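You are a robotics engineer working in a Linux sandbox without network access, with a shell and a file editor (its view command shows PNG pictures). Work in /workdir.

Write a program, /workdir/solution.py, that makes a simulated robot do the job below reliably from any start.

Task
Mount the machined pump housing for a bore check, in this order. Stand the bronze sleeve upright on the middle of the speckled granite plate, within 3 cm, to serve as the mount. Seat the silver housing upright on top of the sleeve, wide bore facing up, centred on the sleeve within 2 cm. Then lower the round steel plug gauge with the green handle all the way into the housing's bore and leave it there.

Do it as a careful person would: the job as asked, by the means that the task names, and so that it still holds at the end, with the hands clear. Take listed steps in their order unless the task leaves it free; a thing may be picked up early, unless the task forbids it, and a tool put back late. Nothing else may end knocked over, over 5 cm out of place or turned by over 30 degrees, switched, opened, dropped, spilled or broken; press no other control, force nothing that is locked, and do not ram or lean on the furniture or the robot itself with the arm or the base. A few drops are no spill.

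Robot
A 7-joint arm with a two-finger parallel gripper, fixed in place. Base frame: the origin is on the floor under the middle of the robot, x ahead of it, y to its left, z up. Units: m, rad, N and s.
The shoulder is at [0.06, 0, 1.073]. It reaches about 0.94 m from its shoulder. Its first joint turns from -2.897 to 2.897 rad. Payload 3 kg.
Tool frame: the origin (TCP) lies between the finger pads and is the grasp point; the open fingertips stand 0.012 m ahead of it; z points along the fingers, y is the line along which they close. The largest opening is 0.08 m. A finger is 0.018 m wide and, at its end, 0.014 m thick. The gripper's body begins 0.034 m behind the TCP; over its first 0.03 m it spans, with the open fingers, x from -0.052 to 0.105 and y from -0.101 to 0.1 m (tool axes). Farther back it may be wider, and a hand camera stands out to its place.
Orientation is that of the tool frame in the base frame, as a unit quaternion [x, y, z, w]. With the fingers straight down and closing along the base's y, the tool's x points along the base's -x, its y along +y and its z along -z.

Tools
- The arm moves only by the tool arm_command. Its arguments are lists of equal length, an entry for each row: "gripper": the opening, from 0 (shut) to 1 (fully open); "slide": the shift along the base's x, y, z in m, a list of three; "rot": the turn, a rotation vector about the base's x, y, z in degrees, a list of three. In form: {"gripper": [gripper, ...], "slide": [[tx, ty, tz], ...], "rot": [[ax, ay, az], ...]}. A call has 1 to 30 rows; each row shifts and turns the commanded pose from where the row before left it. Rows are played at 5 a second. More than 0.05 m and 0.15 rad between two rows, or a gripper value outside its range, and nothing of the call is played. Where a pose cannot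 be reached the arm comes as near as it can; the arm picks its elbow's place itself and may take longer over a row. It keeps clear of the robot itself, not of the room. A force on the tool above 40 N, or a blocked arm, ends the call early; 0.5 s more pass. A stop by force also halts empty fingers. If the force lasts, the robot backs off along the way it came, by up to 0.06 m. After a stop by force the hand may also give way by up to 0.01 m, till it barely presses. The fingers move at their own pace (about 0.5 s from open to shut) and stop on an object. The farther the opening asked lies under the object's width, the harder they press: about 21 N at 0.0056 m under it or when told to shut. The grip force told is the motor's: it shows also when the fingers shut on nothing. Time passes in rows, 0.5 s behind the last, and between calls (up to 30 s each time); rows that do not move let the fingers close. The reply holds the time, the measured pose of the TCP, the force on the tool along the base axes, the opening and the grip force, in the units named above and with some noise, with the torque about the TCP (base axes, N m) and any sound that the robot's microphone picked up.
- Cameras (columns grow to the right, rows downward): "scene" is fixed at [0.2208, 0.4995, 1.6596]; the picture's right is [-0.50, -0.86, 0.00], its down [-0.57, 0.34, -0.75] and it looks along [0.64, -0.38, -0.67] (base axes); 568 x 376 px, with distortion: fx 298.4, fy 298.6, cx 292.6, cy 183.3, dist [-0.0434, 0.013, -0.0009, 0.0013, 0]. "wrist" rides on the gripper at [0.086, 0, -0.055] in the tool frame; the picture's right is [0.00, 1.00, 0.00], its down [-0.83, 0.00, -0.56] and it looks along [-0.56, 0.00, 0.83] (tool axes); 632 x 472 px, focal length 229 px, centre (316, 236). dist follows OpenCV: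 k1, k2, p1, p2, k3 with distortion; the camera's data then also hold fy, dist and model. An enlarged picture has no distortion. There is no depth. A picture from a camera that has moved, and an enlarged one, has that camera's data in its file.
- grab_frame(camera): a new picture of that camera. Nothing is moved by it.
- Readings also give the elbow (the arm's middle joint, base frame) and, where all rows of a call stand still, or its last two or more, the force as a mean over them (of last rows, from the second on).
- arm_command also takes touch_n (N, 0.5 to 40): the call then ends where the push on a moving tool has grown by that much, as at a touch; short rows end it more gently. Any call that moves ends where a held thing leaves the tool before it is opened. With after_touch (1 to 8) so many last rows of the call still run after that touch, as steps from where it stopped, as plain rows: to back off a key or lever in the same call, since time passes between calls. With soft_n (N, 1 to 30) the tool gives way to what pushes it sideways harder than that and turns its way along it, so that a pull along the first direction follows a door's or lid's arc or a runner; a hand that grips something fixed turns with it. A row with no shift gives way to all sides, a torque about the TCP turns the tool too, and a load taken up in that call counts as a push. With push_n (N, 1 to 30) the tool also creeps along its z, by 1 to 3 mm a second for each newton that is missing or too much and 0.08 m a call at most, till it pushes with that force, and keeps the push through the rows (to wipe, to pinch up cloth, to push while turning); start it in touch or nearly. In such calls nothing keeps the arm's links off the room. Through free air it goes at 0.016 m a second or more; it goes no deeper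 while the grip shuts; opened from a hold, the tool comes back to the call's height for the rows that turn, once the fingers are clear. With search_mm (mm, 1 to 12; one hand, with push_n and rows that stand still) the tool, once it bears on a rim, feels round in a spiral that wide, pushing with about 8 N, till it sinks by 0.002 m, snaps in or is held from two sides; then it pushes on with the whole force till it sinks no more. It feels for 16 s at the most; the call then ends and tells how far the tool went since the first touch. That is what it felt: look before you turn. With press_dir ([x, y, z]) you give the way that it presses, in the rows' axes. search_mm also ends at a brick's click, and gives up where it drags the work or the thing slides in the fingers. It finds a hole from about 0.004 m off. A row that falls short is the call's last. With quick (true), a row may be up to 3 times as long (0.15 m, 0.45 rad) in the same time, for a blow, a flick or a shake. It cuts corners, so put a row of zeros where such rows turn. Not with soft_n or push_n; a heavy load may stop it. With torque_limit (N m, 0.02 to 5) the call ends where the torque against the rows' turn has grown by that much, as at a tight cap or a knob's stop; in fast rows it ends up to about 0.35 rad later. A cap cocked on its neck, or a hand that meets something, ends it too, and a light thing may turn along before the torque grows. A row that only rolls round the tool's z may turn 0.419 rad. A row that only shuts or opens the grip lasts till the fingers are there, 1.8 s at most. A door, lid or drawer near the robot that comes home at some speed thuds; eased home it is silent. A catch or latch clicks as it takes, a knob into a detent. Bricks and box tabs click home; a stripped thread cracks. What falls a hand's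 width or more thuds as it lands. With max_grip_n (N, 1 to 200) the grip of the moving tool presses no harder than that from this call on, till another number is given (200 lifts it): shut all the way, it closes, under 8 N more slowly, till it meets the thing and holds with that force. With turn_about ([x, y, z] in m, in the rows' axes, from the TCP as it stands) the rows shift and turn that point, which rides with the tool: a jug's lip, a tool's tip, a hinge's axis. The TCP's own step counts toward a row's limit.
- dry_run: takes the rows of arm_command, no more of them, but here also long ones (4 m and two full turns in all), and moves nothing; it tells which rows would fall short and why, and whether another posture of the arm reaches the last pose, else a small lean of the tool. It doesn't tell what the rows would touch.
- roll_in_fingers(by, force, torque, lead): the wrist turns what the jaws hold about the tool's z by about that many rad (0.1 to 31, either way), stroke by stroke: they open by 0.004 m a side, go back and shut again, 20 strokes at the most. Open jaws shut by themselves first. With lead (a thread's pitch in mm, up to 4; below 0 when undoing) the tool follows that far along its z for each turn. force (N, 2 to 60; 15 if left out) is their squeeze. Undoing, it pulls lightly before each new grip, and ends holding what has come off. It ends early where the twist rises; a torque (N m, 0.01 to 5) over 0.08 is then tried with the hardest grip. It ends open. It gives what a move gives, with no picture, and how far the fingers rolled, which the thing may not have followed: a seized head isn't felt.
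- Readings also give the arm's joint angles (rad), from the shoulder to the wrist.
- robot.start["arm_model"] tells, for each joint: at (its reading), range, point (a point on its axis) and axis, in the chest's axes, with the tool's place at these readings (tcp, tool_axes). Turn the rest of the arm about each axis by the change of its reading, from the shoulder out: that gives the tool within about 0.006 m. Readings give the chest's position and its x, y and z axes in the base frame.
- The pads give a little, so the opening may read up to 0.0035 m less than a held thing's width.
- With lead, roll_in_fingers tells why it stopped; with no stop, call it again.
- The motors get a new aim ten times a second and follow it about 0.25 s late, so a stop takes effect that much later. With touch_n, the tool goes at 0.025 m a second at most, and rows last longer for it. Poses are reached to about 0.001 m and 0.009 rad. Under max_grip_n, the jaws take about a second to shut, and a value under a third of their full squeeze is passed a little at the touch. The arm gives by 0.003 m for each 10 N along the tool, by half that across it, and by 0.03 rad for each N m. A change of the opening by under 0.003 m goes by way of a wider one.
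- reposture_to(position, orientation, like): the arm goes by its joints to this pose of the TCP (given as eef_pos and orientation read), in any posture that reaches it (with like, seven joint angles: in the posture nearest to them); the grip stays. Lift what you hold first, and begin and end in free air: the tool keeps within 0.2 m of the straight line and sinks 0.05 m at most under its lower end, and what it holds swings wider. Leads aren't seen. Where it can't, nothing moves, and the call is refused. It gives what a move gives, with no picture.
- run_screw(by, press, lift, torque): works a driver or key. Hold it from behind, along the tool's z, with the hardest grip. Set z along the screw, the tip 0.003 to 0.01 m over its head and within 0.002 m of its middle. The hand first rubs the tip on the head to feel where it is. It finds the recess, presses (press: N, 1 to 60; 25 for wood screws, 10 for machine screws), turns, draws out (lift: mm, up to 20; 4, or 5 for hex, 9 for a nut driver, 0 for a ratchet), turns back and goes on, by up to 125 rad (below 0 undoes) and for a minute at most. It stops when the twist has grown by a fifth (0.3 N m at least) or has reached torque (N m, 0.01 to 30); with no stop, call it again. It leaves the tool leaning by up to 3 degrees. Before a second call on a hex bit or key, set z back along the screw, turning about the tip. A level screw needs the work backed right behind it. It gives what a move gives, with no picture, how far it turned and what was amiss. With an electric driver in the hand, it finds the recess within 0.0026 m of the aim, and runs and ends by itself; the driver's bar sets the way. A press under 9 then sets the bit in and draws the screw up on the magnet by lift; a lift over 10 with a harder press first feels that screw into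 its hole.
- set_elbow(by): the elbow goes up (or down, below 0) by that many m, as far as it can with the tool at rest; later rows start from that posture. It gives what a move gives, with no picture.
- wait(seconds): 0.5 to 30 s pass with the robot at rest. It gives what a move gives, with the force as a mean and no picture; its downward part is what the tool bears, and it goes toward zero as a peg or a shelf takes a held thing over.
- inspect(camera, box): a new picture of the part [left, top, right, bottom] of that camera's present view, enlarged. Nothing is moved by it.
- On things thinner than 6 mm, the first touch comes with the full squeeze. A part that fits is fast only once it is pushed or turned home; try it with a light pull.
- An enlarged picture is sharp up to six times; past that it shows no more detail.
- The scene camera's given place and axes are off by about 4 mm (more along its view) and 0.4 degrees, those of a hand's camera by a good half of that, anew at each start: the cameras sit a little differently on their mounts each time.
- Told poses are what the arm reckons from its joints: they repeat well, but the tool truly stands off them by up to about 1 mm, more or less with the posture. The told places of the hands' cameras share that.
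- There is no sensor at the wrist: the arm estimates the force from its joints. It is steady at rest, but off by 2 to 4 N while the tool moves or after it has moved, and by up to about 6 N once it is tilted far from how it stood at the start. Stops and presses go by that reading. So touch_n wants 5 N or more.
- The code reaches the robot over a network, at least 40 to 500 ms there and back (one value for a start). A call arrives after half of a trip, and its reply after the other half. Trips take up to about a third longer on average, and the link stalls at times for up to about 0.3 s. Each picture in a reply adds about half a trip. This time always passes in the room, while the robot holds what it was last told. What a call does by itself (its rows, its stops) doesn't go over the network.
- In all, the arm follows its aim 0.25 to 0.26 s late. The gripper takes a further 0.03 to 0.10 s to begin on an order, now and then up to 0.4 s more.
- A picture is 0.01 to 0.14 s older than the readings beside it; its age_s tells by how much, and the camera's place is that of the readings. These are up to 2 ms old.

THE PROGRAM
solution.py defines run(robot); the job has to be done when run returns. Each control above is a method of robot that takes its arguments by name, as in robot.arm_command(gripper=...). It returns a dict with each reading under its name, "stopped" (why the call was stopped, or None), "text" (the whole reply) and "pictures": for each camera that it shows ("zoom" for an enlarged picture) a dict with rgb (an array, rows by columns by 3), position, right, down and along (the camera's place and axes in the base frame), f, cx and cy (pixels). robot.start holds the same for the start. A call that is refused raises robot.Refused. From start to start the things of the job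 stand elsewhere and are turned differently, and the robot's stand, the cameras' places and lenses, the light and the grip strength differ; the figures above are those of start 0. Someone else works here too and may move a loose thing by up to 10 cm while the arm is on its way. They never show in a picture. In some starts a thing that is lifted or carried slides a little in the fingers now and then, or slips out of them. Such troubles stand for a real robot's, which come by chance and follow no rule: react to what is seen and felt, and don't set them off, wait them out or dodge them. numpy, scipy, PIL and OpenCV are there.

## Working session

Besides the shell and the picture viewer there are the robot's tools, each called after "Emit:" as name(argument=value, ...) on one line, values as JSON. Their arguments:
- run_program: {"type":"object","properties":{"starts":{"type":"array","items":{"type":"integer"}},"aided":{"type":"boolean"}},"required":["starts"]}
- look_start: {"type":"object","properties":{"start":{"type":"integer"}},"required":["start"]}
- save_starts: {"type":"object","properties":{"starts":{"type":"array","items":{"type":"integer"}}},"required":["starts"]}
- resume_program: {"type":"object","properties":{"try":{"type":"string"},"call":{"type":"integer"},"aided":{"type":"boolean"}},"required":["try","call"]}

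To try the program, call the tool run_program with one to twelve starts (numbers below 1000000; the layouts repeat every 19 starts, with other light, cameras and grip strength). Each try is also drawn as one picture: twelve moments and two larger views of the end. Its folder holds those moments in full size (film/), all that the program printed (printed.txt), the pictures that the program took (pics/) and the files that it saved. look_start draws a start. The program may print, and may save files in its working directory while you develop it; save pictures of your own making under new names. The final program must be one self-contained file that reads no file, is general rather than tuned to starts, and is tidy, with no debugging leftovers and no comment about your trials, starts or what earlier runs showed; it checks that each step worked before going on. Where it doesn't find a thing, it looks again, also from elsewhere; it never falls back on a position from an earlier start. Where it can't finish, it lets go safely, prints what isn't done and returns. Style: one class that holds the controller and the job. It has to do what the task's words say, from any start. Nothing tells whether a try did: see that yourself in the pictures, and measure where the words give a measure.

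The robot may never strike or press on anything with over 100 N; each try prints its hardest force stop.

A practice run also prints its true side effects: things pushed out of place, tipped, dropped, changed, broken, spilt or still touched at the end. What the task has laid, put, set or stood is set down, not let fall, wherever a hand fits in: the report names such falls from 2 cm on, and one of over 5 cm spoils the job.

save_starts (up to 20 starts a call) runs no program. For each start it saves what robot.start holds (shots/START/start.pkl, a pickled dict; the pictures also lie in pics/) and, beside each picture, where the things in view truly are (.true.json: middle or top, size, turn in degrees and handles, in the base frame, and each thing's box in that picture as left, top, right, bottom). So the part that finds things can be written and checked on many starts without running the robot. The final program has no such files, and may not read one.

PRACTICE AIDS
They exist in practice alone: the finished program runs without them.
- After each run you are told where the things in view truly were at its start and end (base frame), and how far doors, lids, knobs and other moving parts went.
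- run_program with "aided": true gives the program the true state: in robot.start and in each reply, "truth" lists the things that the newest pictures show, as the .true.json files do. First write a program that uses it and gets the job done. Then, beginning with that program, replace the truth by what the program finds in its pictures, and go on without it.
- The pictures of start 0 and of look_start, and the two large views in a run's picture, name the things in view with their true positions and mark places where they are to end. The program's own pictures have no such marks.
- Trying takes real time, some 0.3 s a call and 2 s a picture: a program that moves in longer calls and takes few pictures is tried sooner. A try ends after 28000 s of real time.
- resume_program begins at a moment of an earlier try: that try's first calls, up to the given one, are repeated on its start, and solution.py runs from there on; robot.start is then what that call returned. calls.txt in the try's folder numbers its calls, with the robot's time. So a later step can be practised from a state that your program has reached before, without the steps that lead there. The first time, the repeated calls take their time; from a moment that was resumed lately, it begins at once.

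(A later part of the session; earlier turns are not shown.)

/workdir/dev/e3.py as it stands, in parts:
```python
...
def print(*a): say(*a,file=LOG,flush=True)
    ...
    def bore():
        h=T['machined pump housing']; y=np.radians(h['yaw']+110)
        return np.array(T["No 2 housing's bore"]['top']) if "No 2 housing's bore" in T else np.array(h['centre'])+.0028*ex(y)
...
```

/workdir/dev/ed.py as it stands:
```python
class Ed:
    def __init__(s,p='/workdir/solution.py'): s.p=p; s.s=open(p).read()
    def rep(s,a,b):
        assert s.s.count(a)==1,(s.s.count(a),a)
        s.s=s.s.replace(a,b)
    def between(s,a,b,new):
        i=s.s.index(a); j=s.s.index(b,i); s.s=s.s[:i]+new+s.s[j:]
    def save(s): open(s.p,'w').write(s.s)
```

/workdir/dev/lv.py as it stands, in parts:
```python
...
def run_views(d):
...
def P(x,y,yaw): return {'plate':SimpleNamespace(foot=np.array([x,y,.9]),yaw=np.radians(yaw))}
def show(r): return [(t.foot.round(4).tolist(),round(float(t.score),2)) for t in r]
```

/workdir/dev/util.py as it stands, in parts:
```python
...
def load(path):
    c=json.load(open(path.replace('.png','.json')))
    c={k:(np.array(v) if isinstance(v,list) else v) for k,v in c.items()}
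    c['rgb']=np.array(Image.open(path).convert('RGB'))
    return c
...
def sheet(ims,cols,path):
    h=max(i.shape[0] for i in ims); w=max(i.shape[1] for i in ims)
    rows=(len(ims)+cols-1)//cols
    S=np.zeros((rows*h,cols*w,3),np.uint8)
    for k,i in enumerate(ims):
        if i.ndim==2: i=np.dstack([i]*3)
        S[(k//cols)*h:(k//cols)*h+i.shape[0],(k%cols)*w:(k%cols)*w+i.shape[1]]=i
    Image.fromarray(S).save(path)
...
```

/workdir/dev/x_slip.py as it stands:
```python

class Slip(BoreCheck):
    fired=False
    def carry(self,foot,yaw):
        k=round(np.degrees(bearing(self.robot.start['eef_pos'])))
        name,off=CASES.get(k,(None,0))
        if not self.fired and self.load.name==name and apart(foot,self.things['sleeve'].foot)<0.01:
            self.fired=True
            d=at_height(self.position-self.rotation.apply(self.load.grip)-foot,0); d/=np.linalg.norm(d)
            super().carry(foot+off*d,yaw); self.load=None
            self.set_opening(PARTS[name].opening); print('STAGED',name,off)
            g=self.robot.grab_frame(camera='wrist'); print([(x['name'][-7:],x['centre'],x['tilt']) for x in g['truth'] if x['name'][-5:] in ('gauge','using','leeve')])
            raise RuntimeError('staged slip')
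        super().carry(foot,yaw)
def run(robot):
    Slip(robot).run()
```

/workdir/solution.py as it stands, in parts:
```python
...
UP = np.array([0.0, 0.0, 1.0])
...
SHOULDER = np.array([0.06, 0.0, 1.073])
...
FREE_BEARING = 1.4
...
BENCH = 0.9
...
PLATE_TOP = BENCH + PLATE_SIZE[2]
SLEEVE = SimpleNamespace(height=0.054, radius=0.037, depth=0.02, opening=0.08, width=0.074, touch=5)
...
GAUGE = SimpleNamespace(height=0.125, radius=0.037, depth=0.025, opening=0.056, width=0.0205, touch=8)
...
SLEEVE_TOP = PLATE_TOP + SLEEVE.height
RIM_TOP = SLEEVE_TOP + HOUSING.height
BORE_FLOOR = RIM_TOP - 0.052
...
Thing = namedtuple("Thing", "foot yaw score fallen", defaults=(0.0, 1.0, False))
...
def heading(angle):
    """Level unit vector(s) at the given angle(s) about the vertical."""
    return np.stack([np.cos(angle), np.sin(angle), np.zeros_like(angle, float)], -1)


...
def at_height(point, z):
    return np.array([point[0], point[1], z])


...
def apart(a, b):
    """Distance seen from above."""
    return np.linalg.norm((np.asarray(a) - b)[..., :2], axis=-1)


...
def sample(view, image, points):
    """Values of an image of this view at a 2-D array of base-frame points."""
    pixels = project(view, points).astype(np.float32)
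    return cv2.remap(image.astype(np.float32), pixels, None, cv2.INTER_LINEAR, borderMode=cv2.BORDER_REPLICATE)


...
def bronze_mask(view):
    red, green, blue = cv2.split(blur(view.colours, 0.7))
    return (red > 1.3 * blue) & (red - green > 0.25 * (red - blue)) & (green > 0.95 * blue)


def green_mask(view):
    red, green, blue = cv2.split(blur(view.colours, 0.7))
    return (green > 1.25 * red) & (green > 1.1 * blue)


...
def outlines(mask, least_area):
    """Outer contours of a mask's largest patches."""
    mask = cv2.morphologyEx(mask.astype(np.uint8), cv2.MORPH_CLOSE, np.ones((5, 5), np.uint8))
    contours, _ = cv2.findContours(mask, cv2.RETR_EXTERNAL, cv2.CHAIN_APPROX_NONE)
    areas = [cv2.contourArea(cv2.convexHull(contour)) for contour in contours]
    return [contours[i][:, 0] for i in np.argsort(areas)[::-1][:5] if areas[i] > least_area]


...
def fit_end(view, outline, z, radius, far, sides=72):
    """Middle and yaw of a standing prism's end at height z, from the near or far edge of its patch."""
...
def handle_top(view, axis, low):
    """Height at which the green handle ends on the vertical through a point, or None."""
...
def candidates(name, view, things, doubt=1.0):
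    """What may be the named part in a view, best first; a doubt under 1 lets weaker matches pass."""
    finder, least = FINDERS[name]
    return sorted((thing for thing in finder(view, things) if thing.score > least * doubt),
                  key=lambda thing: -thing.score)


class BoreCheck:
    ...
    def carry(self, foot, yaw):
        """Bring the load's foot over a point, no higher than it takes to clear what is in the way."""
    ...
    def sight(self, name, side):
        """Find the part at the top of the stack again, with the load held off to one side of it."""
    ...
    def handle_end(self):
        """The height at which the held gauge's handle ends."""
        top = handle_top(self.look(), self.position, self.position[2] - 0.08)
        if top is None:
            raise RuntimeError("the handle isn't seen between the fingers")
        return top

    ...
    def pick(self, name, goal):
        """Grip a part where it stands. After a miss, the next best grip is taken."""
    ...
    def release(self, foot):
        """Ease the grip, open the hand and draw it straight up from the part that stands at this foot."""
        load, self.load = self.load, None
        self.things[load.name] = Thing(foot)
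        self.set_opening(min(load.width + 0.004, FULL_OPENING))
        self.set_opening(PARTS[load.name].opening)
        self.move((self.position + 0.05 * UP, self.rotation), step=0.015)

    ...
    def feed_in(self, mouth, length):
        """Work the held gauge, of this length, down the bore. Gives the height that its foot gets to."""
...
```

```bash
cd /workdir; for s in 0 1 2 3; do echo == $s; cat runs/049_start$s/printed.txt | cut -c1-260 | head -30; ls runs/049_start$s/pics/*.png | wc -l; done; cat dev/util.py
```

```text
== 0
STAGED gauge 0
[(' sleeve', [0.79, -0.258, 0.977], 0), ('housing', [0.788, -0.258, 1.048], 0), ('g gauge', [0.794, -0.256, 1.151], 3)]
Setback: staged slip [ 0.7886 -0.2557  1.221 ]
Done: the sleeve stands on the middle of the plate
Done: the housing is seated on the sleeve
Done: the gauge is all the way in the bore
38
== 1
STAGED gauge 0.006
[(' sleeve', [0.775, -0.197, 0.977], 0), ('housing', [0.774, -0.198, 1.048], 0), ('g gauge', [0.776, -0.201, 1.152], 8)]
Setback: staged slip [ 0.7752 -0.1908  1.2205]
Done: the sleeve stands on the middle of the plate
Done: the housing is seated on the sleeve
Done: the gauge is all the way in the bore
30
== 2
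STAGED gauge 0.018
[(' sleeve', [0.675, 0.259, 0.977], 0), ('housing', [0.674, 0.258, 1.048], 0), ('g gauge', [0.667, 0.272, 1.154], 0)]
Setback: staged slip [0.6662 0.2714 1.2204]
Setback: no clear view of the housing [0.6432 0.2446 1.2019]
Setback: no clear view of the sleeve [0.6423 0.2455 1.1137]
Setback: no clear view of the sleeve [0.6422 0.2452 1.1134]
Setback: no clear view of the sleeve [0.6426 0.2447 1.1135]
Setback: no clear view of the sleeve [0.6414 0.2451 1.1132]
Setback: no clear view of the sleeve [0.643  0.2439 1.1139]
Setback: no clear view of the sleeve [0.6418 0.2438 1.1127]
NOT done: the sleeve stands on the middle of the plate
NOT done: the housing is seated on the sleeve
NOT done: the gauge is all the way in the bore
347
== 3
STAGED gauge 0.035
[(' sleeve', [0.631, 0.118, 0.977], 0), ('housing', [0.629, 0.115, 1.048], 0), ('g gauge', [0.617, 0.15, 1.154], 0)]
Setback: staged slip [0.6157 0.1499 1.2202]
Setback: the arm can't get there [ 0.112  -0.4971  1.2999]
Setback: the arm can't get there [ 0.1116 -0.4969  1.2997]
Setback: the arm can't get there [ 0.1119 -0.4971  1.3011]
Setback: the arm can't get there [ 0.1119 -0.4973  1.2999]
Setback: the arm can't get there [ 0.1115 -0.4972  1.3005]
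Setback: the arm can't get there [ 0.1115 -0.4972  1.3002]
Done: the sleeve stands on the middle of the plate
Done: the housing is seated on the sleeve
NOT done: the gauge is all the way in the bore
62
import numpy as np, json, cv2, glob
from PIL import Image
def load(path):
    c=json.load(open(path.replace('.png','.json')))
    c={k:(np.array(v) if isinstance(v,list) else v) for k,v in c.items()}
    c['rgb']=np.array(Image.open(path).convert('RGB'))
    return c
def project(c,P):
    d=np.asarray(P,float)-c['position']
    z=d@c['along']; x=d@c['right']/z; y=d@c['down']/z
    if c.get('dist') is not None:
        k1,k2,p1,p2,k3=c['dist']; r2=x*x+y*y; s=1+k1*r2+k2*r2*r2+k3*r2**3
        x,y=x*s+2*p1*x*y+p2*(r2+2*x*x), y*s+p1*(r2+2*y*y)+2*p2*x*y
    return np.stack([c['cx']+c['f']*x,c['cy']+c.get('fy',c['f'])*y],-1)
def rect(c,ctr,z,half,res):
    a=np.arange(-half,half,res)
    X,Y=np.meshgrid(ctr[0]+a,ctr[1]-a)
    uv=project(c,np.stack([X,Y,np.full_like(X,z)],-1)).astype(np.float32)
    return cv2.remap(c['rgb'],uv[...,0],uv[...,1],cv2.INTER_LINEAR)
def sheet(ims,cols,path):
    h=max(i.shape[0] for i in ims); w=max(i.shape[1] for i in ims)
    rows=(len(ims)+cols-1)//cols
    S=np.zeros((rows*h,cols*w,3),np.uint8)
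    for k,i in enumerate(ims):
        if i.ndim==2: i=np.dstack([i]*3)
        S[(k//cols)*h:(k//cols)*h+i.shape[0],(k%cols)*w:(k%cols)*w+i.shape[1]]=i
    Image.fromarray(S).save(path)
import pickle
def logs(pattern=('009_*','014_*')):
    out={}
    for p in pattern:
        for d in sorted(glob.glob('/workdir/runs/'+p)):
            try: out[d.split('/')[-1]]=pickle.load(open(d+'/log.pkl','rb'))
            except FileNotFoundError: pass
    return out
def prep(e):
    w=dict(e['wrist']); g=np.median(w['rgb'][:300].reshape(-1,3),0).astype(np.float32)+8
    w['grey']=g; z=None
    if e.get('zoom') is not None: z=dict(e['zoom']); z['grey']=g
    return w,z
def tc(e,n): return np.array(e['truth'][n]['centre'])
def tbore(e):
    h=e['truth']['machined pump housing']; y=np.radians(h['yaw']+110)
    b=e['truth'].get("No 2 housing's bore")
    p=np.array(h['centre'])+.0028*np.array([np.cos(y),np.sin(y),0])
    if b and np.hypot(*(np.array(b['top'])-p)[:2])<.002: p=(p+np.array(b['top']))/2
    return np.array([p[0],p[1],h['foot_top_z'][1]])
np.set_printoptions(suppress=True,precision=2,linewidth=220)
```

```bash
cd /workdir; cat > dev/t49.py <<'E'
from lv import *
import re
for s in range(4):
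    d=f'049_start{s}'
    print(d); print(''.join(open(f'/workdir/runs/{d}/calls.txt').readlines()[48:66])[:1500])
E
cd dev; python t49.py | cut -c1-110 | head -90; ls ../runs/049_start1/pics/*.png | tail -8
```

```text
049_start0
49 76.8 s arm_command
50 77.0 s grab_frame
51 77.2 s inspect
52 79.8 s arm_command
53 80.6 s arm_command
54 80.7 s grab_frame
55 81.9 s arm_command
56 84.7 s arm_command
57 86.1 s arm_command
58 86.2 s grab_frame
59 93.0 s arm_command
60 94.0 s arm_command
61 94.1 s grab_frame
62 94.9 s inspect
63 98.6 s arm_command
64 100.0 s arm_command
65 100.2 s grab_frame
66 101.4 s arm_command

049_start1
49 81.4 s arm_command
50 81.5 s grab_frame
51 82.0 s inspect
52 85.3 s arm_command
53 85.6 s grab_frame
54 85.9 s inspect
55 88.2 s arm_command
56 89.1 s arm_command
57 89.3 s grab_frame
58 90.4 s arm_command
59 93.3 s arm_command
60 94.8 s arm_command
61 94.9 s grab_frame
62 101.1 s arm_command
63 101.3 s grab_frame
64 102.2 s inspect
65 105.9 s arm_command
66 107.5 s arm_command

049_start2
49 78.8 s grab_frame
50 79.2 s inspect
51 81.4 s arm_command
52 82.3 s arm_command
53 82.4 s grab_frame
54 83.5 s arm_command
55 86.3 s arm_command
56 88.0 s arm_command
57 88.1 s grab_frame
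58 94.9 s arm_command
59 95.9 s arm_command
60 96.1 s grab_frame
61 96.9 s inspect
62 100.4 s arm_command
63 101.9 s arm_command
64 102.0 s grab_frame
65 103.4 s arm_command
66 105.6 s arm_command

049_start3
49 75.3 s inspect
50 78.6 s arm_command
51 80.6 s arm_command
52 82.3 s arm_command
53 83.8 s arm_command
54 85.2 s arm_command
55 86.7 s arm_command
56 88.1 s arm_command
57 90.3 s arm_command
58 90.5 s grab_frame
59 90.8 s inspect
60 93.8 s arm_command
61 94.0 s grab_frame
62 94.3 s inspect
63 96.3 s arm_command
64 97.2 s arm_command
65 97.3 s grab_frame
66 98.3 s arm_command

../runs/049_start1/pics/067_zoom.png
../runs/049_start1/pics/070_wrist.png
../runs/049_start1/pics/075_wrist.png
../runs/049_start1/pics/078_wrist.png
../runs/049_start1/pics/079_zoom.png
../runs/049_start1/pics/083_wrist.png
../runs/049_start1/pics/086_wrist.png
../runs/049_start1/pics/087_zoom.png
```

```bash
cd /workdir; for s in 0 1 2 3; do ls runs/049_start$s/pics/*.png | xargs -n1 basename | sed 's/.png//' | sed -n 22,42p | tr '\n' ' '; echo; done; ls -t dev/*.py | head -5; cat dev/t43.py | head -30
```

```text
065_wrist 070_wrist 074_wrist 075_zoom 079_wrist 082_wrist 083_zoom 086_wrist 087_zoom 091_wrist 095_wrist 096_wrist 099_wrist 102_wrist 104_wrist 110_wrist 111_zoom 
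066_wrist 067_zoom 070_wrist 075_wrist 078_wrist 079_zoom 083_wrist 086_wrist 087_zoom 
066_wrist 071_wrist 075_wrist 076_zoom 080_wrist 083_wrist 085_zoom 087_wrist 088_zoom 089_zoom 092_wrist 093_zoom 094_zoom 096_wrist 097_zoom 098_zoom 101_wrist 102_zoom 104_wrist 105_zoom 106_zoom 
061_zoom 072_wrist 073_zoom 076_wrist 077_zoom 080_wrist 085_wrist 088_wrist 089_zoom 093_wrist 096_wrist 097_zoom 100_wrist 102_wrist 103_zoom 105_wrist 106_zoom 109_wrist 111_wrist 113_wrist 115_zoom 
dev/t49.py
dev/t3.py
dev/x_slip.py
dev/sol_v046.py
dev/x_up.py
import sys; sys.path[:0]=['/workdir']
from solution import *
def stretch(position,yaw,lean):
    f=np.sin(lean)*heading(yaw)-np.cos(lean)*UP
    w=position-WRIST_LENGTH*f-SHOULDER
    return np.hypot(w@f,np.linalg.norm(np.cross(w,f))-WRIST_OFFSET)
g=np.array([.455,.725,.9]); y=bearing(g)
for dy in (0,.2,.39):
  lean=max(least_lean(g+(.1+r)*UP,y+dy) for r in (0,.06))
  print(dy,np.degrees(lean),[round(stretch(at_height(g,z),y+dy,lean),3) for z in (1.0,1.06,1.1,1.152)])
```

```bash
cd /workdir/dev; cat > t49.py <<'E'
from lv import *
ims=[]
for s,(w,z) in enumerate([(82,83),(86,87),(83,85),(96,97)]):
    V=run_views(f'049_start{s}')
    ims.append(V[w].rgb)
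    ims.append(cv2.resize(V[z].rgb,None,fx=472/V[z].rgb.shape[0],fy=472/V[z].rgb.shape[0]))
sheet(ims,4,'o.png')
E
python t49.py
```

```text
(no output)
```

View /workdir/dev/o.png

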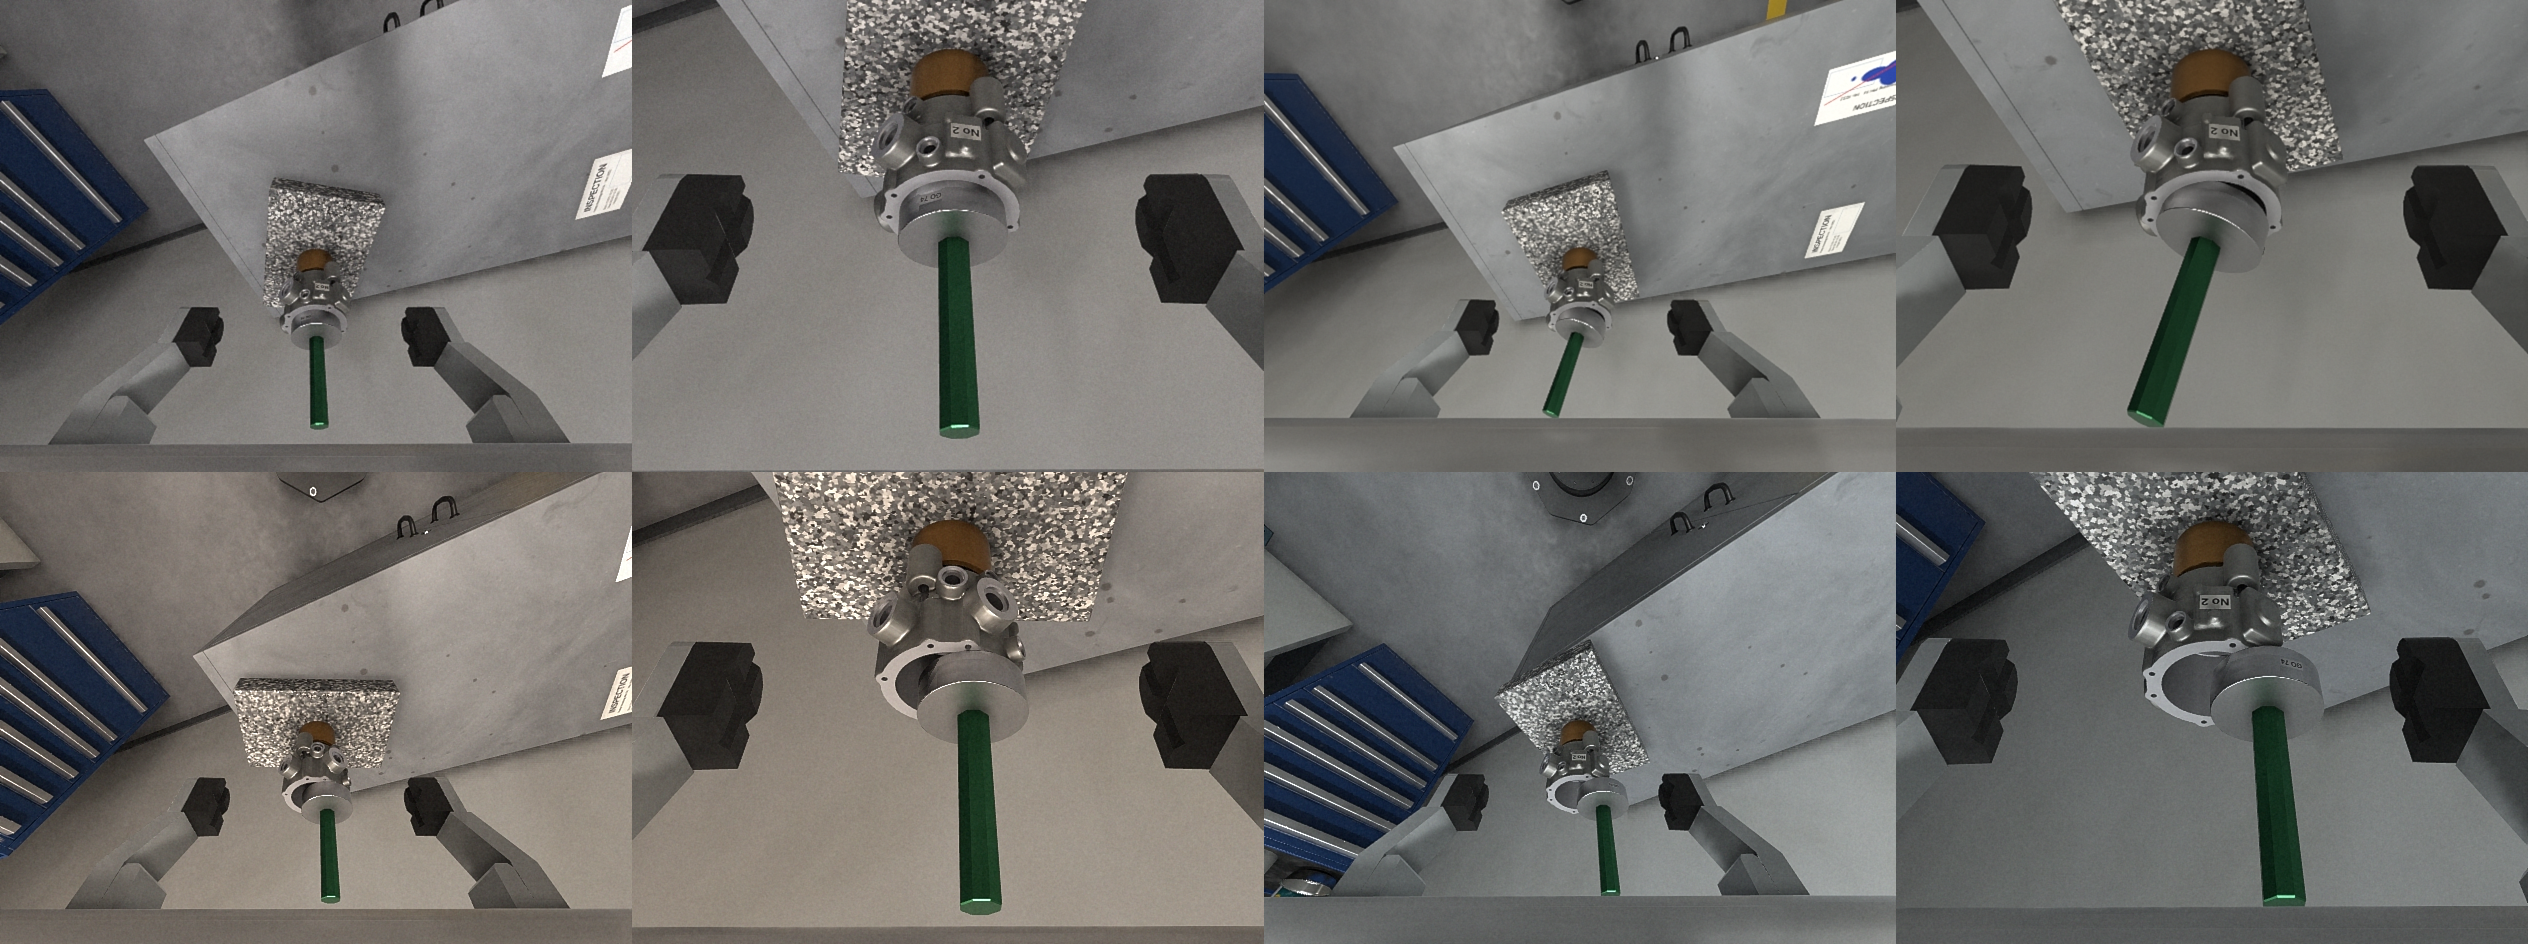

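```bash
cd /workdir/dev; cp sol_v046.py ../solution.py; cat > edit50.py <<'E'
from ed import Ed
e=Ed()
e.rep('''def rim_votes(view, centre''','''def gauge_over(view, mouth):
    """The point a gauge's length under the handle's end, if the handle stands up from the stack; else None."""
    step = 0.0005
    across = np.cross(UP, mouth - view.position) / apart(mouth, view.position)
    plane = mouth + np.arange(0.02, 0.15, step)[:, None, None] * UP + np.arange(-0.06, 0.06, step)[:, None] * across
    green = sample(view, green_mask(view), plane) > 0.5
    rows = np.flatnonzero(np.abs(green.sum(1) * step - GAUGE.width) < 0.004)
    if len(rows) < 30:
        return None
    axis = plane[rows[-1], green[rows[-1]]].mean(0)
    top = handle_top(view, axis, axis[2] - 0.06)
    return top and Thing(at_height(axis, min(top - GAUGE.height, RIM_TOP)))


def rim_votes(view, centre''')
e.rep('''    """The point a gauge's length under the handle's end, if the handle stands up from the stack; else None."""''',
'''    """The gauge, if a side view shows its handle anywhere over the housing's mouth; else None."""''')
e.rep('''    levels = {BENCH, PLATE_TOP, things["gauge"].foot[2] if "gauge" in things else BENCH}
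''','''    levels = {BENCH, PLATE_TOP}
    if on_stack(things.get("gauge")):
        levels = {RIM_TOP, things["gauge"].foot[2]}
''')
e.rep('''def placed(points, thing):''','''def on_stack(thing):
    return thing is not None and thing.foot[2] > PLATE_TOP + 0.01


def placed(points, thing):''')
e.rep('''            if name in self.homes and name in self.things and self.things[name].foot[2] > PLATE_TOP + 0.01:''',
'''            if name in self.homes and on_stack(self.things.get(name)):''')
e.rep('''    return sorted((thing for thing in finder(view, things) if thing.score > least * doubt),
                  key=lambda thing: -thing.score)''','''    found = [thing for thing in finder(view, things)
             if thing.score > least * doubt and apart(thing.foot, SHOULDER) < WORK_RADIUS]
    return sorted(found, key=lambda thing: -thing.score)''')
e.rep('''FREE_BEARING = 1.4''','''WORK_RADIUS, FREE_BEARING = 1.0, 1.4''')
e.between('''        seated = [thing for thing in candidates("housing"''','''    # Handling''','''        housings = [thing for thing in candidates("housing", view, self.things) if on_stack(thing)]
        housing = housings[0] if housings else Thing(at_height(mount, SLEEVE_TOP))
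        gauge = gauge_over(view, at_height(housing.foot, RIM_TOP)) if "gauge" in self.homes else None
        if not housings and not gauge:
            if not any(apart(thing.foot, mount) < 0.01 for thing in candidates("sleeve", view, self.things)):
                return 0
            self.things["sleeve"] = Thing(mount)
            return int(apart(mount, middle) < 0.018)
        self.things.update(sleeve=Thing(mount), housing=housing)
        if gauge:
            self.things["gauge"] = gauge
        if apart(mount, middle) > 0.026:
            return 0
        if apart(housing.foot, mount) > (0.018 if gauge else 0.012):
            return 1
        return 3 if gauge and abs(gauge.foot[2] - BORE_FLOOR + 0.002) < 0.005 else 2

''')
e.between('''        self.pick("gauge", mouth)
''','''        if foot > RIM_TOP - 0.005:''','''        self.pick("gauge", mouth)
        if self.load.origin[2] <= PLATE_TOP:
            self.gauge_length = self.handle_end() - self.load.origin[2]
            left = heading(yaw + np.pi / 2)
            mouth = self.sight("housing", side=np.copysign(1, (self.position - mouth) @ left) * left)
            self.carry(mouth, yaw)
        elif apart(self.load.origin, mouth) > 0.012:
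            raise RuntimeError("the gauge stands askew on the rim")
        foot = self.feed_in(mouth)
''')
e.rep('''    def feed_in(self, mouth, length):
        """Work the held gauge, of this length, down the bore. Gives the height that its foot gets to."""''','''    def feed_in(self, mouth):
        """Work the held gauge down the bore. Gives the height that its foot gets to."""''')
e.rep('''before, foot = np.inf, self.handle_end() - length''','''before, foot = np.inf, self.handle_end() - self.gauge_length''')
e.rep('''before, foot = foot, self.handle_end() - length''','''before, foot = foot, self.handle_end() - self.gauge_length''')
e.rep('''        self.load = None
        self.misses''','''        self.load = None
        self.gauge_length = GAUGE.height
        self.misses''')
e.save()
E
python edit50.py; cat > t49.py <<'E'
from lv import *
import json,glob,re
for s,(w,z),m in [(0,(82,83),(.788,-.258)),(0,(110,111),(.788,-.258)),(1,(86,87),(.774,-.198)),(2,(83,85),(.674,.258)),(3,(96,97),(.629,.115))]:
    V=run_views(f'049_start{s}')
    v=V[z]
    mount,_=fit_end(v,outlines(bronze_mask(v),400)[0],PLATE_TOP,SLEEVE.radius,far=False)
    hs=[t for t in candidates('housing',v,P(*m,0)) if on_stack(t)]
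    h=hs[0].foot if hs else mount
    print(s,mount,show(hs),gauge_over(v,at_height(h,RIM_TOP)))
E
python t49.py
```

```text
0 [ 0.7921 -0.2583  0.95  ] [([0.7915, -0.257, 1.004], 0.59)] Thing(foot=array([ 0.7925, -0.2539,  1.0876]), yaw=0.0, score=1.0, fallen=False)
0 [ 0.7923 -0.2585  0.95  ] [([0.7945, -0.2552, 1.004], 0.81)] Thing(foot=array([ 0.7945, -0.2552,  1.039 ]), yaw=0.0, score=1.0, fallen=False)
1 [ 0.7742 -0.1984  0.95  ] [([0.7743, -0.1977, 1.004], 0.69)] Thing(foot=array([ 0.7658, -0.2298,  1.0833]), yaw=0.0, score=1.0, fallen=False)
2 [0.6752 0.2596 0.95  ] [] Thing(foot=array([0.6698, 0.2723, 1.0901]), yaw=0.0, score=1.0, fallen=False)
3 [0.6316 0.1164 0.95  ] [([0.6296, 0.1176, 1.004], 0.62)] Thing(foot=array([0.6229, 0.1519, 1.087 ]), yaw=0.0, score=1.0, fallen=False)
```

```bash
cd /workdir/dev; cat > edit51.py <<'E'
from ed import Ed
e=Ed()
e.rep('''        return 3 if gauge and abs(gauge.foot[2] - BORE_FLOOR + 0.002) < 0.005 else 2''',
'''        return 3 if gauge and max(gauge.foot[2], self.gauge_left_at) < BORE_FLOOR + 0.003 else 2''')
e.rep('''        self.gauge_length = GAUGE.height
''','''        self.gauge_length, self.gauge_left_at = GAUGE.height, np.inf
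''')
e.rep('''        self.release(at_height(mouth, foot))
''','''        self.release(at_height(mouth, foot))
        self.gauge_left_at = foot
''')
e.save()
E
python edit51.py; cp ../solution.py sol_v050.py; cd ..; cat dev/sol_v050.py dev/x_slip.py > solution.py; echo "CASES={-1:('gauge',0),51:('gauge',0.006),76:('gauge',0.018),59:('gauge',0.035),58:('housing',0.015),96:('housing',0.025),74:('housing',0.035),32:('housing',0.05),29:('gauge',0.05),-11:('gauge',0.01)}" >> solution.py
```

```text
(no output)
```

Emit:
run_program(starts=[0,1,2,3,4,5,8,10,11,12], aided=true)

```text
start 0: the program ran to its end; ended at 258 s after 136 calls; force stops 0; side effects: none; picture: runs/050_start0/film.png
truly, at the start (base frame, m): bronze sleeve middle [0.512, -0.065, 0.927], turned 178.0 degrees; granite surface plate middle [0.793, -0.259, 0.925], turned -119.0 degrees; machined pump housing middle [0.841, 0.024, 0.944], turned -73.0 degrees; plug gauge middle [0.698, 0.247, 0.962], turned -26.0 degrees; No 2 housing's bore top [0.843, 0.026, 0.934], turned -49.0 degrees
truly, at the end (base frame, m): bronze sleeve middle [0.791, -0.257, 0.977], turned 166.0 degrees; granite surface plate middle [0.793, -0.259, 0.925], turned -119.0 degrees; machined pump housing middle [0.789, -0.253, 1.048], turned -74.0 degrees; plug gauge middle [0.791, -0.251, 1.102], turned -87.0 degrees
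truly, parts that move: parts scale tare button slides from 0 (shut) to 2 (open) mm: -0 at the start, -0 to -0 on the way, -0 at the end
STAGED gauge 0
[(' sleeve', [0.79, -0.258, 0.977], 0), ('housing', [0.789, -0.259, 1.048], 0), ('g gauge', [0.787, -0.252, 1.15], 7)]
Setback: staged slip [ 0.7891 -0.2553  1.2211]
Done: the sleeve stands on the middle of the plate
Done: the housing is seated on the sleeve
Done: the gauge is all the way in the bore

start 1: the program ran to its end; ended at 255 s after 165 calls; force stops 0; side effects: none; picture: runs/050_start1/film.png
truly, at the start (base frame, m): bronze sleeve middle [0.525, -0.072, 0.927], turned -50.0 degrees; granite surface plate middle [0.773, -0.197, 0.925], turned 92.0 degrees; machined pump housing middle [0.893, 0.146, 0.944], turned -65.0 degrees; plug gauge middle [0.641, 0.186, 0.962], turned 169.0 degrees; No 2 housing's bore top [0.895, 0.148, 0.934], turned -41.0 degrees; blotted card middle [0.6, 0.3, 0.9], its own corners [[0.562, 0.363, 0.9], [0.562, 0.237, 0.9], [0.638, 0.236, 0.9], [0.638, 0.363, 0.9]], 100% lying open
truly, at the end (base frame, m): bronze sleeve middle [0.775, -0.196, 0.977], turned -57.0 degrees; granite surface plate middle [0.773, -0.197, 0.925], turned 92.0 degrees; machined pump housing middle [0.773, -0.198, 1.048], turned -71.0 degrees; plug gauge middle [0.775, -0.196, 1.102], turned 97.0 degrees
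truly, parts that move: parts scale tare button slides from 0 (shut) to 2 (open) mm: -0 at the start, -0 to -0 on the way, -0 at the end
STAGED gauge 0.006
[(' sleeve', [0.775, -0.196, 0.977], 0), ('housing', [0.772, -0.197, 1.048], 0), ('g gauge', [0.774, -0.201, 1.152], 7)]
Setback: staged slip [ 0.7742 -0.191   1.2208]
Setback: no proper grip on the gauge [ 0.7669 -0.2174  1.1934]
Setback: the gauge stands askew on the rim [ 0.7663 -0.2185  1.193 ]
Done: the sleeve stands on the middle of the plate
Done: the housing is seated on the sleeve
Done: the gauge is all the way in the bore

start 2: the program ran to its end; ended at 201 s after 124 calls; force stops 0; side effects: none; picture: runs/050_start2/film.png
truly, at the start (base frame, m): bronze sleeve middle [0.441, 0.398, 0.927], turned -48.0 degrees; granite surface plate middle [0.672, 0.257, 0.925], turned 22.0 degrees; machined pump housing middle [0.583, 0.575, 0.944], turned -54.0 degrees; plug gauge middle [0.361, 0.658, 0.962], turned 116.0 degrees; No 2 housing's bore top [0.585, 0.578, 0.934], turned -30.0 degrees; blotted card middle [0.177, 0.601, 0.9], its own corners [[0.105, 0.619, 0.9], [0.195, 0.529, 0.9], [0.249, 0.583, 0.9], [0.159, 0.673, 0.9]], 100% lying open; parts scale tare button middle [0.101, 0.732, 0.919], slid to -0.0 (shut 0.0, open 0.002); parts scale middle [0.123, 0.832, 0.909], turned -45.0 degrees
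truly, at the end (base frame, m): bronze sleeve middle [0.675, 0.26, 0.977], turned -72.0 degrees; granite surface plate middle [0.672, 0.257, 0.925], turned 22.0 degrees; machined pump housing middle [0.673, 0.259, 1.048], turned -113.0 degrees; plug gauge middle [0.676, 0.259, 1.102], turned 90.0 degrees
truly, parts that move: parts scale tare button slides from 0 (shut) to 2 (open) mm: -0 at the start, -0 to -0 on the way, -0 at the end
STAGED gauge 0.018
[(' sleeve', [0.675, 0.26, 0.977], 0), ('housing', [0.673, 0.259, 1.048], 0), ('g gauge', [0.667, 0.274, 1.154], 0)]
Setback: staged slip [0.6659 0.2733 1.2205]
Setback: the gauge stands askew on the rim [0.6663 0.2733 1.1923]
Done: the sleeve stands on the middle of the plate
Done: the housing is seated on the sleeve
Done: the gauge is all the way in the bore

start 3: the program ran to its end; ended at 477 s after 500 calls; force stops 0; side effects: none; picture: runs/050_start3/film.png
truly, at the start (base frame, m): bronze sleeve middle [0.249, 0.356, 0.927], turned -179.0 degrees; granite surface plate middle [0.629, 0.12, 0.925], turned -51.0 degrees; machined pump housing middle [0.59, 0.477, 0.944], turned 8.0 degrees; plug gauge middle [0.43, 0.389, 0.962], turned -73.0 degrees; No 2 housing's bore top [0.588, 0.479, 0.934], turned 32.0 degrees; blotted card middle [0.141, 0.566, 0.9], its own corners [[0.07, 0.584, 0.9], [0.159, 0.494, 0.9], [0.213, 0.548, 0.9], [0.123, 0.637, 0.9]], 100% lying open
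truly, at the end (base frame, m): bronze sleeve middle [0.632, 0.117, 0.977], turned 130.0 degrees; granite surface plate middle [0.629, 0.12, 0.925], turned -51.0 degrees; machined pump housing middle [0.631, 0.114, 1.048], turned -34.0 degrees; plug gauge middle [0.514, 0.19, 0.952], turned -78.0 degrees; No 2 housing's bore top [0.632, 0.117, 1.038], turned -10.0 degrees
truly, parts that move: parts scale tare button slides from 0 (shut) to 2 (open) mm: -0 at the start, -0 to -0 on the way, -0 at the end
STAGED gauge 0.035
[(' sleeve', [0.632, 0.117, 0.977], 0), ('housing', [0.631, 0.114, 1.048], 0), ('g gauge', [0.62, 0.148, 1.154], 0)]
Setback: staged slip [0.6185 0.1483 1.22  ]
Setback: the gauge stands askew on the rim [0.6197 0.1472 1.1922]
Setback while freeing the hand: the gauge slipped out of the fingers
Setback: no clear view of the gauge [0.4846 0.1905 1.1342]
Setback: no clear view of the gauge [0.507  0.1596 1.1353]
Setback: no clear view of the gauge [0.4839 0.191  1.135 ]
Setback: not found: gauge [0.4032 0.0685 1.3104]
Setback: no clear view of the gauge [0.466  0.1535 1.134 ]
Setback: no clear view of the gauge [0.5063 0.1586 1.135 ]
Done: the sleeve stands on the middle of the plate
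Done: the housing is seated on the sleeve
NOT done: the gauge is all the way in the bore

start 4: the program ran to its end; ended at 107 s after 74 calls; force stops 0; side effects: none; picture: runs/050_start4/film.png
truly, at the start (base frame, m): bronze sleeve middle [0.409, 0.289, 0.927], turned -132.0 degrees; granite surface plate middle [0.734, 0.344, 0.925], turned 33.0 degrees; machined pump housing middle [0.5, 0.582, 0.944], turned 114.0 degrees; plug gauge middle [0.282, 0.467, 0.962], turned -117.0 degrees; No 2 housing's bore top [0.498, 0.58, 0.934], turned 138.0 degrees; blotted card middle [0.177, 0.601, 0.9], its own corners [[0.105, 0.619, 0.9], [0.195, 0.529, 0.9], [0.248, 0.583, 0.9], [0.159, 0.673, 0.9]], 100% lying open
truly, at the end (base frame, m): bronze sleeve middle [0.735, 0.339, 0.977], turned -145.0 degrees; granite surface plate middle [0.734, 0.344, 0.925], turned 33.0 degrees; machined pump housing middle [0.738, 0.33, 1.048], turned 73.0 degrees; plug gauge middle [0.735, 0.33, 1.102], turned -177.0 degrees
truly, parts that move: parts scale tare button slides from 0 (shut) to 2 (open) mm: -0 at the start, -0 to -0 on the way, -0 at the end
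STAGED housing 0.015
[(' sleeve', [0.735, 0.339, 0.977], 0), ('housing', [0.738, 0.33, 1.048], 0), ('g gauge', [0.282, 0.467, 0.962], 0)]
Setback: staged slip [0.7195 0.3627 1.1001]
Done: the sleeve stands on the middle of the plate
Done: the housing is seated on the sleeve
Done: the gauge is all the way in the bore

start 5: the program ran to its end; ended at 174 s after 100 calls; force stops 0; side effects: none; picture: runs/050_start5/film.png
truly, at the start (base frame, m): bronze sleeve middle [0.421, 0.47, 0.927], turned 125.0 degrees; granite surface plate middle [0.631, 0.266, 0.925], turned 152.0 degrees; machined pump housing middle [0.576, 0.543, 0.944], turned 149.0 degrees; plug gauge middle [0.455, 0.725, 0.962], turned 136.0 degrees; blotted card middle [0.212, 0.636, 0.9], its own corners [[0.14, 0.654, 0.9], [0.23, 0.565, 0.9], [0.284, 0.618, 0.9], [0.194, 0.708, 0.9]], 100% lying open; parts scale tare button middle [0.129, 0.775, 0.919], slid to -0.0 (shut 0.0, open 0.002)
truly, at the end (base frame, m): bronze sleeve middle [0.633, 0.267, 0.977], turned 98.0 degrees; granite surface plate middle [0.631, 0.266, 0.925], turned 152.0 degrees; machined pump housing middle [0.635, 0.268, 1.048], turned 150.0 degrees; plug gauge middle [0.635, 0.265, 1.102], turned 92.0 degrees
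truly, parts that move: parts scale tare button slides from 0 (shut) to 2 (open) mm: -0 at the start, -0 to -0 on the way, -0 at the end
STAGED housing 0.025
[(' sleeve', [0.633, 0.267, 0.977], 0), ('housing', [0.622, 0.286, 1.048], 0), ('g gauge', [0.455, 0.725, 0.962], 0)]
Setback: staged slip [0.6377 0.2477 1.1002]
Done: the sleeve stands on the middle of the plate
Done: the housing is seated on the sleeve
Done: the gauge is all the way in the bore

start 8: the program ran to its end; ended at 306 s after 215 calls; force stops 0; side effects: housing tipped; picture: runs/050_start8/film.png
truly, at the start (base frame, m): bronze sleeve middle [0.354, 0.255, 0.927], turned -166.0 degrees; granite surface plate middle [0.632, 0.388, 0.925], turned 60.0 degrees; machined pump housing middle [0.395, 0.613, 0.944], turned 162.0 degrees; plug gauge middle [0.196, 0.414, 0.962], turned 75.0 degrees; No 2 housing's bore top [0.395, 0.61, 0.934], turned -174.0 degrees; blotted card middle [0.141, 0.566, 0.9], its own corners [[0.07, 0.584, 0.9], [0.159, 0.494, 0.9], [0.213, 0.548, 0.9], [0.123, 0.637, 0.9]], 100% lying open; parts scale tare button middle [0.037, 0.638, 0.919], slid to -0.0 (shut 0.0, open 0.002); inspection card middle [0.295, 0.72, 0.901], turned -135.0 degrees; parts scale middle [0.059, 0.738, 0.909], turned -45.0 degrees
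truly, at the end (base frame, m): bronze sleeve middle [0.638, 0.391, 0.977], turned -172.0 degrees; granite surface plate middle [0.632, 0.388, 0.925], turned 60.0 degrees; machined pump housing middle [0.458, 0.571, 0.944], turned -95.0 degrees; plug gauge middle [0.196, 0.414, 0.962], turned 75.0 degrees; No 2 housing's bore top [0.456, 0.572, 0.954], turned -119.0 degrees
truly, parts that move: parts scale tare button slides from 0 (shut) to 2 (open) mm: -0 at the start, -0 to -0 on the way, -0 at the end
STAGED housing 0.035
[(' sleeve', [0.638, 0.391, 0.977], 0), ('housing', [0.609, 0.419, 1.047], 9), ('g gauge', [0.196, 0.414, 0.962], 0)]
Setback: staged slip [0.6376 0.3812 1.1005]
Setback: not found: housing [0.3009 0.254  1.3104]
Setback: not found: housing [0.3    0.2541 1.3099]
Setback: not found: housing [0.3006 0.2542 1.3104]
Setback: not found: housing [0.2997 0.2541 1.3098]
Setback: not found: housing [0.3004 0.2544 1.3102]
Setback: not found: housing [0.3003 0.2548 1.3111]
Done: the sleeve stands on the middle of the plate
NOT done: the housing is seated on the sleeve
NOT done: the gauge is all the way in the bore

start 10: the program ran to its end; ended at 158 s after 98 calls; force stops 0; side effects: none; picture: runs/050_start10/film.png
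truly, at the start (base frame, m): bronze sleeve middle [0.638, 0.41, 0.927], turned -93.0 degrees; granite surface plate middle [0.716, 0.165, 0.925], turned 155.0 degrees; machined pump housing middle [0.527, 0.648, 0.944], turned 166.0 degrees; plug gauge middle [0.463, 0.359, 0.962], turned -32.0 degrees; No 2 housing's bore top [0.528, 0.645, 0.934], turned -170.0 degrees
truly, at the end (base frame, m): bronze sleeve middle [0.713, 0.162, 0.977], turned -114.0 degrees; granite surface plate middle [0.716, 0.165, 0.925], turned 155.0 degrees; machined pump housing middle [0.715, 0.163, 1.048], turned 61.0 degrees; plug gauge middle [0.712, 0.163, 1.102], turned -53.0 degrees
truly, parts that move: parts scale tare button slides from 0 (shut) to 2 (open) mm: -0 at the start, -0 to -0 on the way, -0 at the end
STAGED housing 0.05
[(' sleeve', [0.713, 0.162, 0.977], 0), ('housing', [0.692, 0.214, 1.045], 9), ('g gauge', [0.463, 0.359, 0.962], 0)]
Setback: staged slip [0.7027 0.1662 1.101 ]
Done: the sleeve stands on the middle of the plate
Done: the housing is seated on the sleeve
Done: the gauge is all the way in the bore

start 11: the program ran to its end; ended at 385 s after 219 calls; force stops 0; side effects: bore gauge was dropped, not set down; picture: runs/050_start11/film.png
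truly, at the start (base frame, m): bronze sleeve middle [0.393, 0.354, 0.927], turned -81.0 degrees; granite surface plate middle [0.8, 0.361, 0.925], turned 82.0 degrees; machined pump housing middle [0.462, 0.667, 0.944], turned 58.0 degrees; plug gauge middle [0.527, 0.494, 0.962], turned 154.0 degrees; No 2 housing's bore top [0.46, 0.668, 0.934], turned 82.0 degrees
truly, at the end (base frame, m): bronze sleeve middle [0.802, 0.363, 0.977], turned -102.0 degrees; granite surface plate middle [0.8, 0.361, 0.925], turned 82.0 degrees; machined pump housing middle [0.805, 0.365, 1.048], turned 63.0 degrees; plug gauge middle [0.682, 0.508, 0.951], turned -17.0 degrees; No 2 housing's bore top [0.802, 0.365, 1.038], turned 87.0 degrees
STAGED gauge 0.05
[(' sleeve', [0.802, 0.363, 0.977], 0), ('housing', [0.805, 0.365, 1.048], 0), ('g gauge', [0.765, 0.412, 1.153], 8)]
Setback: staged slip [0.7715 0.4045 1.2205]
Setback: not found: gauge [0.3743 0.1531 1.3097]
Setback: not found: gauge [0.3743 0.154  1.3099]
Setback: not found: gauge [0.3751 0.1536 1.3103]
Setback: not found: gauge [0.3742 0.153  1.3103]
Setback: not found: gauge [0.376  0.1541 1.3093]
Setback: not found: gauge [0.3749 0.1535 1.3093]
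Done: the sleeve stands on the middle of the plate
Done: the housing is seated on the sleeve
NOT done: the gauge is all the way in the bore

start 12: the program ran to its end; ended at 432 s after 293 calls; force stops 0; side effects: housing on the floor; bore gauge on the floor; picture: runs/050_start12/film.png
truly, at the start (base frame, m): bronze sleeve middle [0.433, 0.274, 0.927], turned 1.0 degrees; granite surface plate middle [0.658, 0.176, 0.925], turned -137.0 degrees; machined pump housing middle [0.507, 0.407, 0.944], turned -137.0 degrees; plug gauge middle [0.415, 0.575, 0.962], turned 50.0 degrees; No 2 housing's bore top [0.509, 0.406, 0.934], turned -113.0 degrees
truly, at the end (base frame, m): bronze sleeve middle [0.66, 0.175, 0.977], turned -20.0 degrees; granite surface plate middle [0.658, 0.176, 0.925], turned -137.0 degrees; machined pump housing middle [0.381, -1.324, 0.044], turned -42.0 degrees; plug gauge middle [0.946, -0.837, 0.026], turned 129.0 degrees
truly, parts that move: parts scale tare button slides from 0 (shut) to 2 (open) mm: -0 at the start, -0 to -0 on the way, -0 at the end
STAGED gauge 0.01
[(' sleeve', [0.66, 0.175, 0.977], 0), ('housing', [0.658, 0.174, 1.048], 0), ('g gauge', [0.661, 0.173, 1.153], 8)]
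Setback: staged slip [0.6568 0.1811 1.2199]
Setback: no clear view of the gauge [0.837  0.0539 1.1363]
Setback: not found: housing [0.3967 0.0971 1.3099]
Setback: not found: housing [0.3963 0.0971 1.31  ]
Setback: not found: housing [0.3963 0.0978 1.3089]
Setback: not found: housing [0.3965 0.0971 1.3106]
Setback: not found: housing [0.3971 0.0974 1.3104]
Setback: not found: housing [0.3955 0.097  1.3104]
Done: the sleeve stands on the middle of the plate
NOT done: the housing is seated on the sleeve
NOT done: the gauge is all the way in the bore
```

View /workdir/runs/050_start12/film.png

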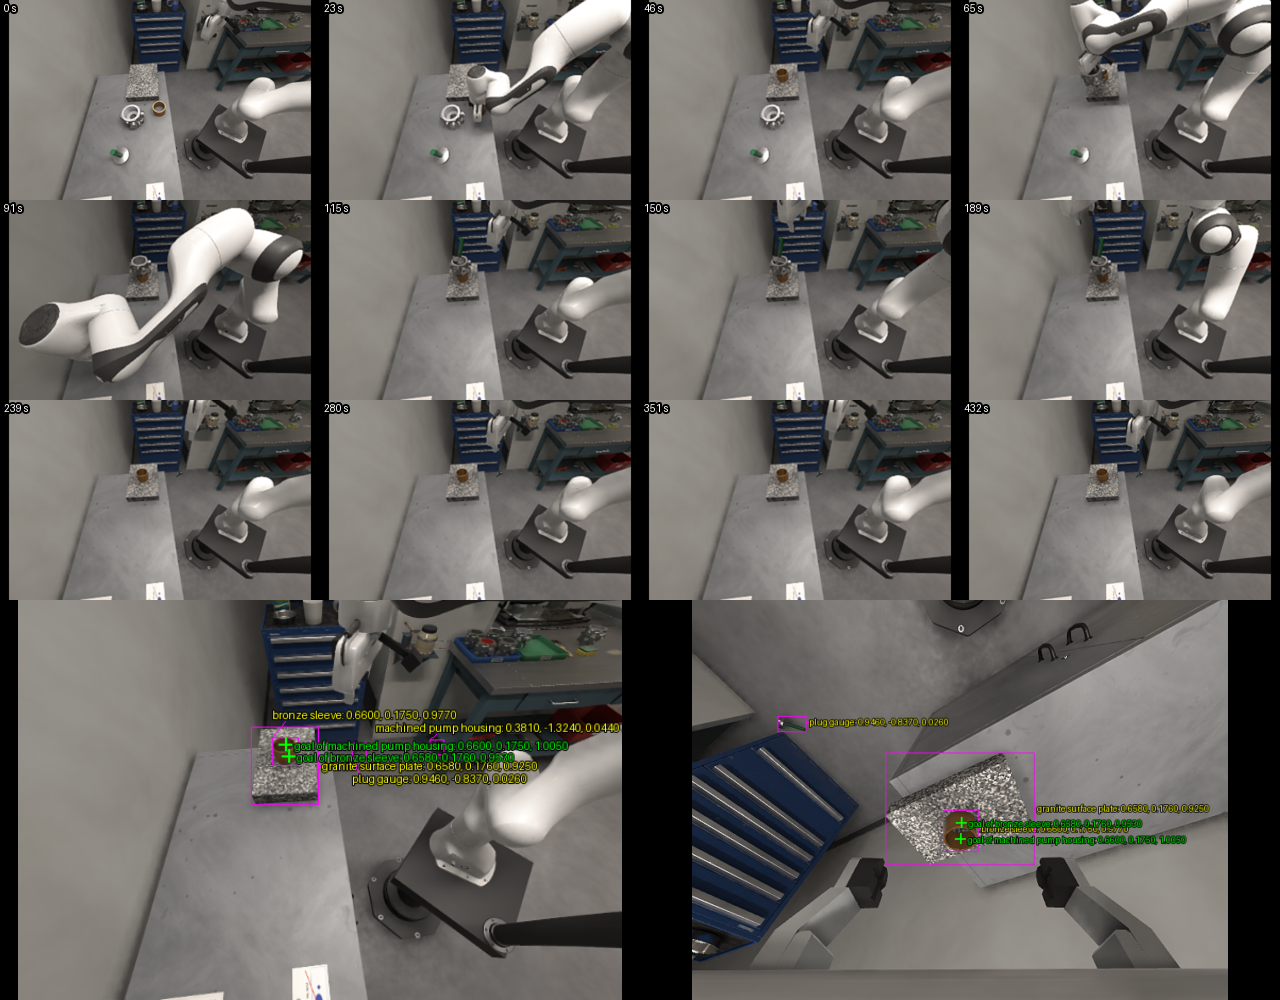

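```bash
cd /workdir; ls runs/050_start12/pics/*.png | xargs -n1 basename | sed 's/.png//' | sed -n 18,70p | tr '\n' ' '; sed -n 70,125p runs/050_start12/calls.txt | tr '\n' ';'
```

```text
051_wrist 052_zoom 062_wrist 063_zoom 066_wrist 067_zoom 070_wrist 076_wrist 080_wrist 081_zoom 085_wrist 089_wrist 090_zoom 092_wrist 095_wrist 097_wrist 098_zoom 100_wrist 103_wrist 105_wrist 106_zoom 107_zoom 110_wrist 111_zoom 113_wrist 116_wrist 118_wrist 120_wrist 123_wrist 125_wrist 126_zoom 127_zoom 130_wrist 131_zoom 133_wrist 136_wrist 138_wrist 140_wrist 142_wrist 145_wrist 146_zoom 147_zoom 149_wrist 150_zoom 152_wrist 156_wrist 157_zoom 159_wrist 161_wrist 162_zoom 165_wrist 167_wrist 168_zoom 70 115.5 s grab_frame;71 116.1 s inspect;72 119.8 s arm_command;73 120.1 s grab_frame;74 123.7 s arm_command;75 123.9 s grab_frame;76 125.8 s arm_command;77 126.1 s grab_frame;78 126.9 s inspect;79 129.5 s arm_command;80 129.8 s grab_frame;81 132.5 s arm_command;82 132.8 s grab_frame;83 137.3 s arm_command;84 137.6 s grab_frame;85 138.1 s inspect;86 138.5 s inspect;87 141.5 s arm_command;88 141.8 s grab_frame;89 142.4 s inspect;90 146.3 s arm_command;91 146.6 s grab_frame;92 149.8 s arm_command;93 150.1 s grab_frame;94 152.0 s arm_command;95 152.2 s grab_frame;96 154.9 s arm_command;97 155.2 s grab_frame;98 157.9 s arm_command;99 158.1 s grab_frame;100 162.6 s arm_command;101 162.9 s grab_frame;102 163.4 s inspect;103 163.9 s inspect;104 166.9 s arm_command;105 167.2 s grab_frame;106 167.7 s inspect;107 172.2 s arm_command;108 172.5 s grab_frame;109 176.3 s arm_command;110 176.6 s grab_frame;111 178.5 s arm_command;112 178.8 s grab_frame;113 181.5 s arm_command;114 181.8 s grab_frame;115 184.6 s arm_command;116 184.9 s grab_frame;117 189.3 s arm_command;118 189.6 s grab_frame;119 190.2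 s inspect;120 190.6 s inspect;121 193.6 s arm_command;122 194.0 s grab_frame;123 194.5 s inspect;124 198.5 s arm_command;125 198.8 s grab_frame;
```

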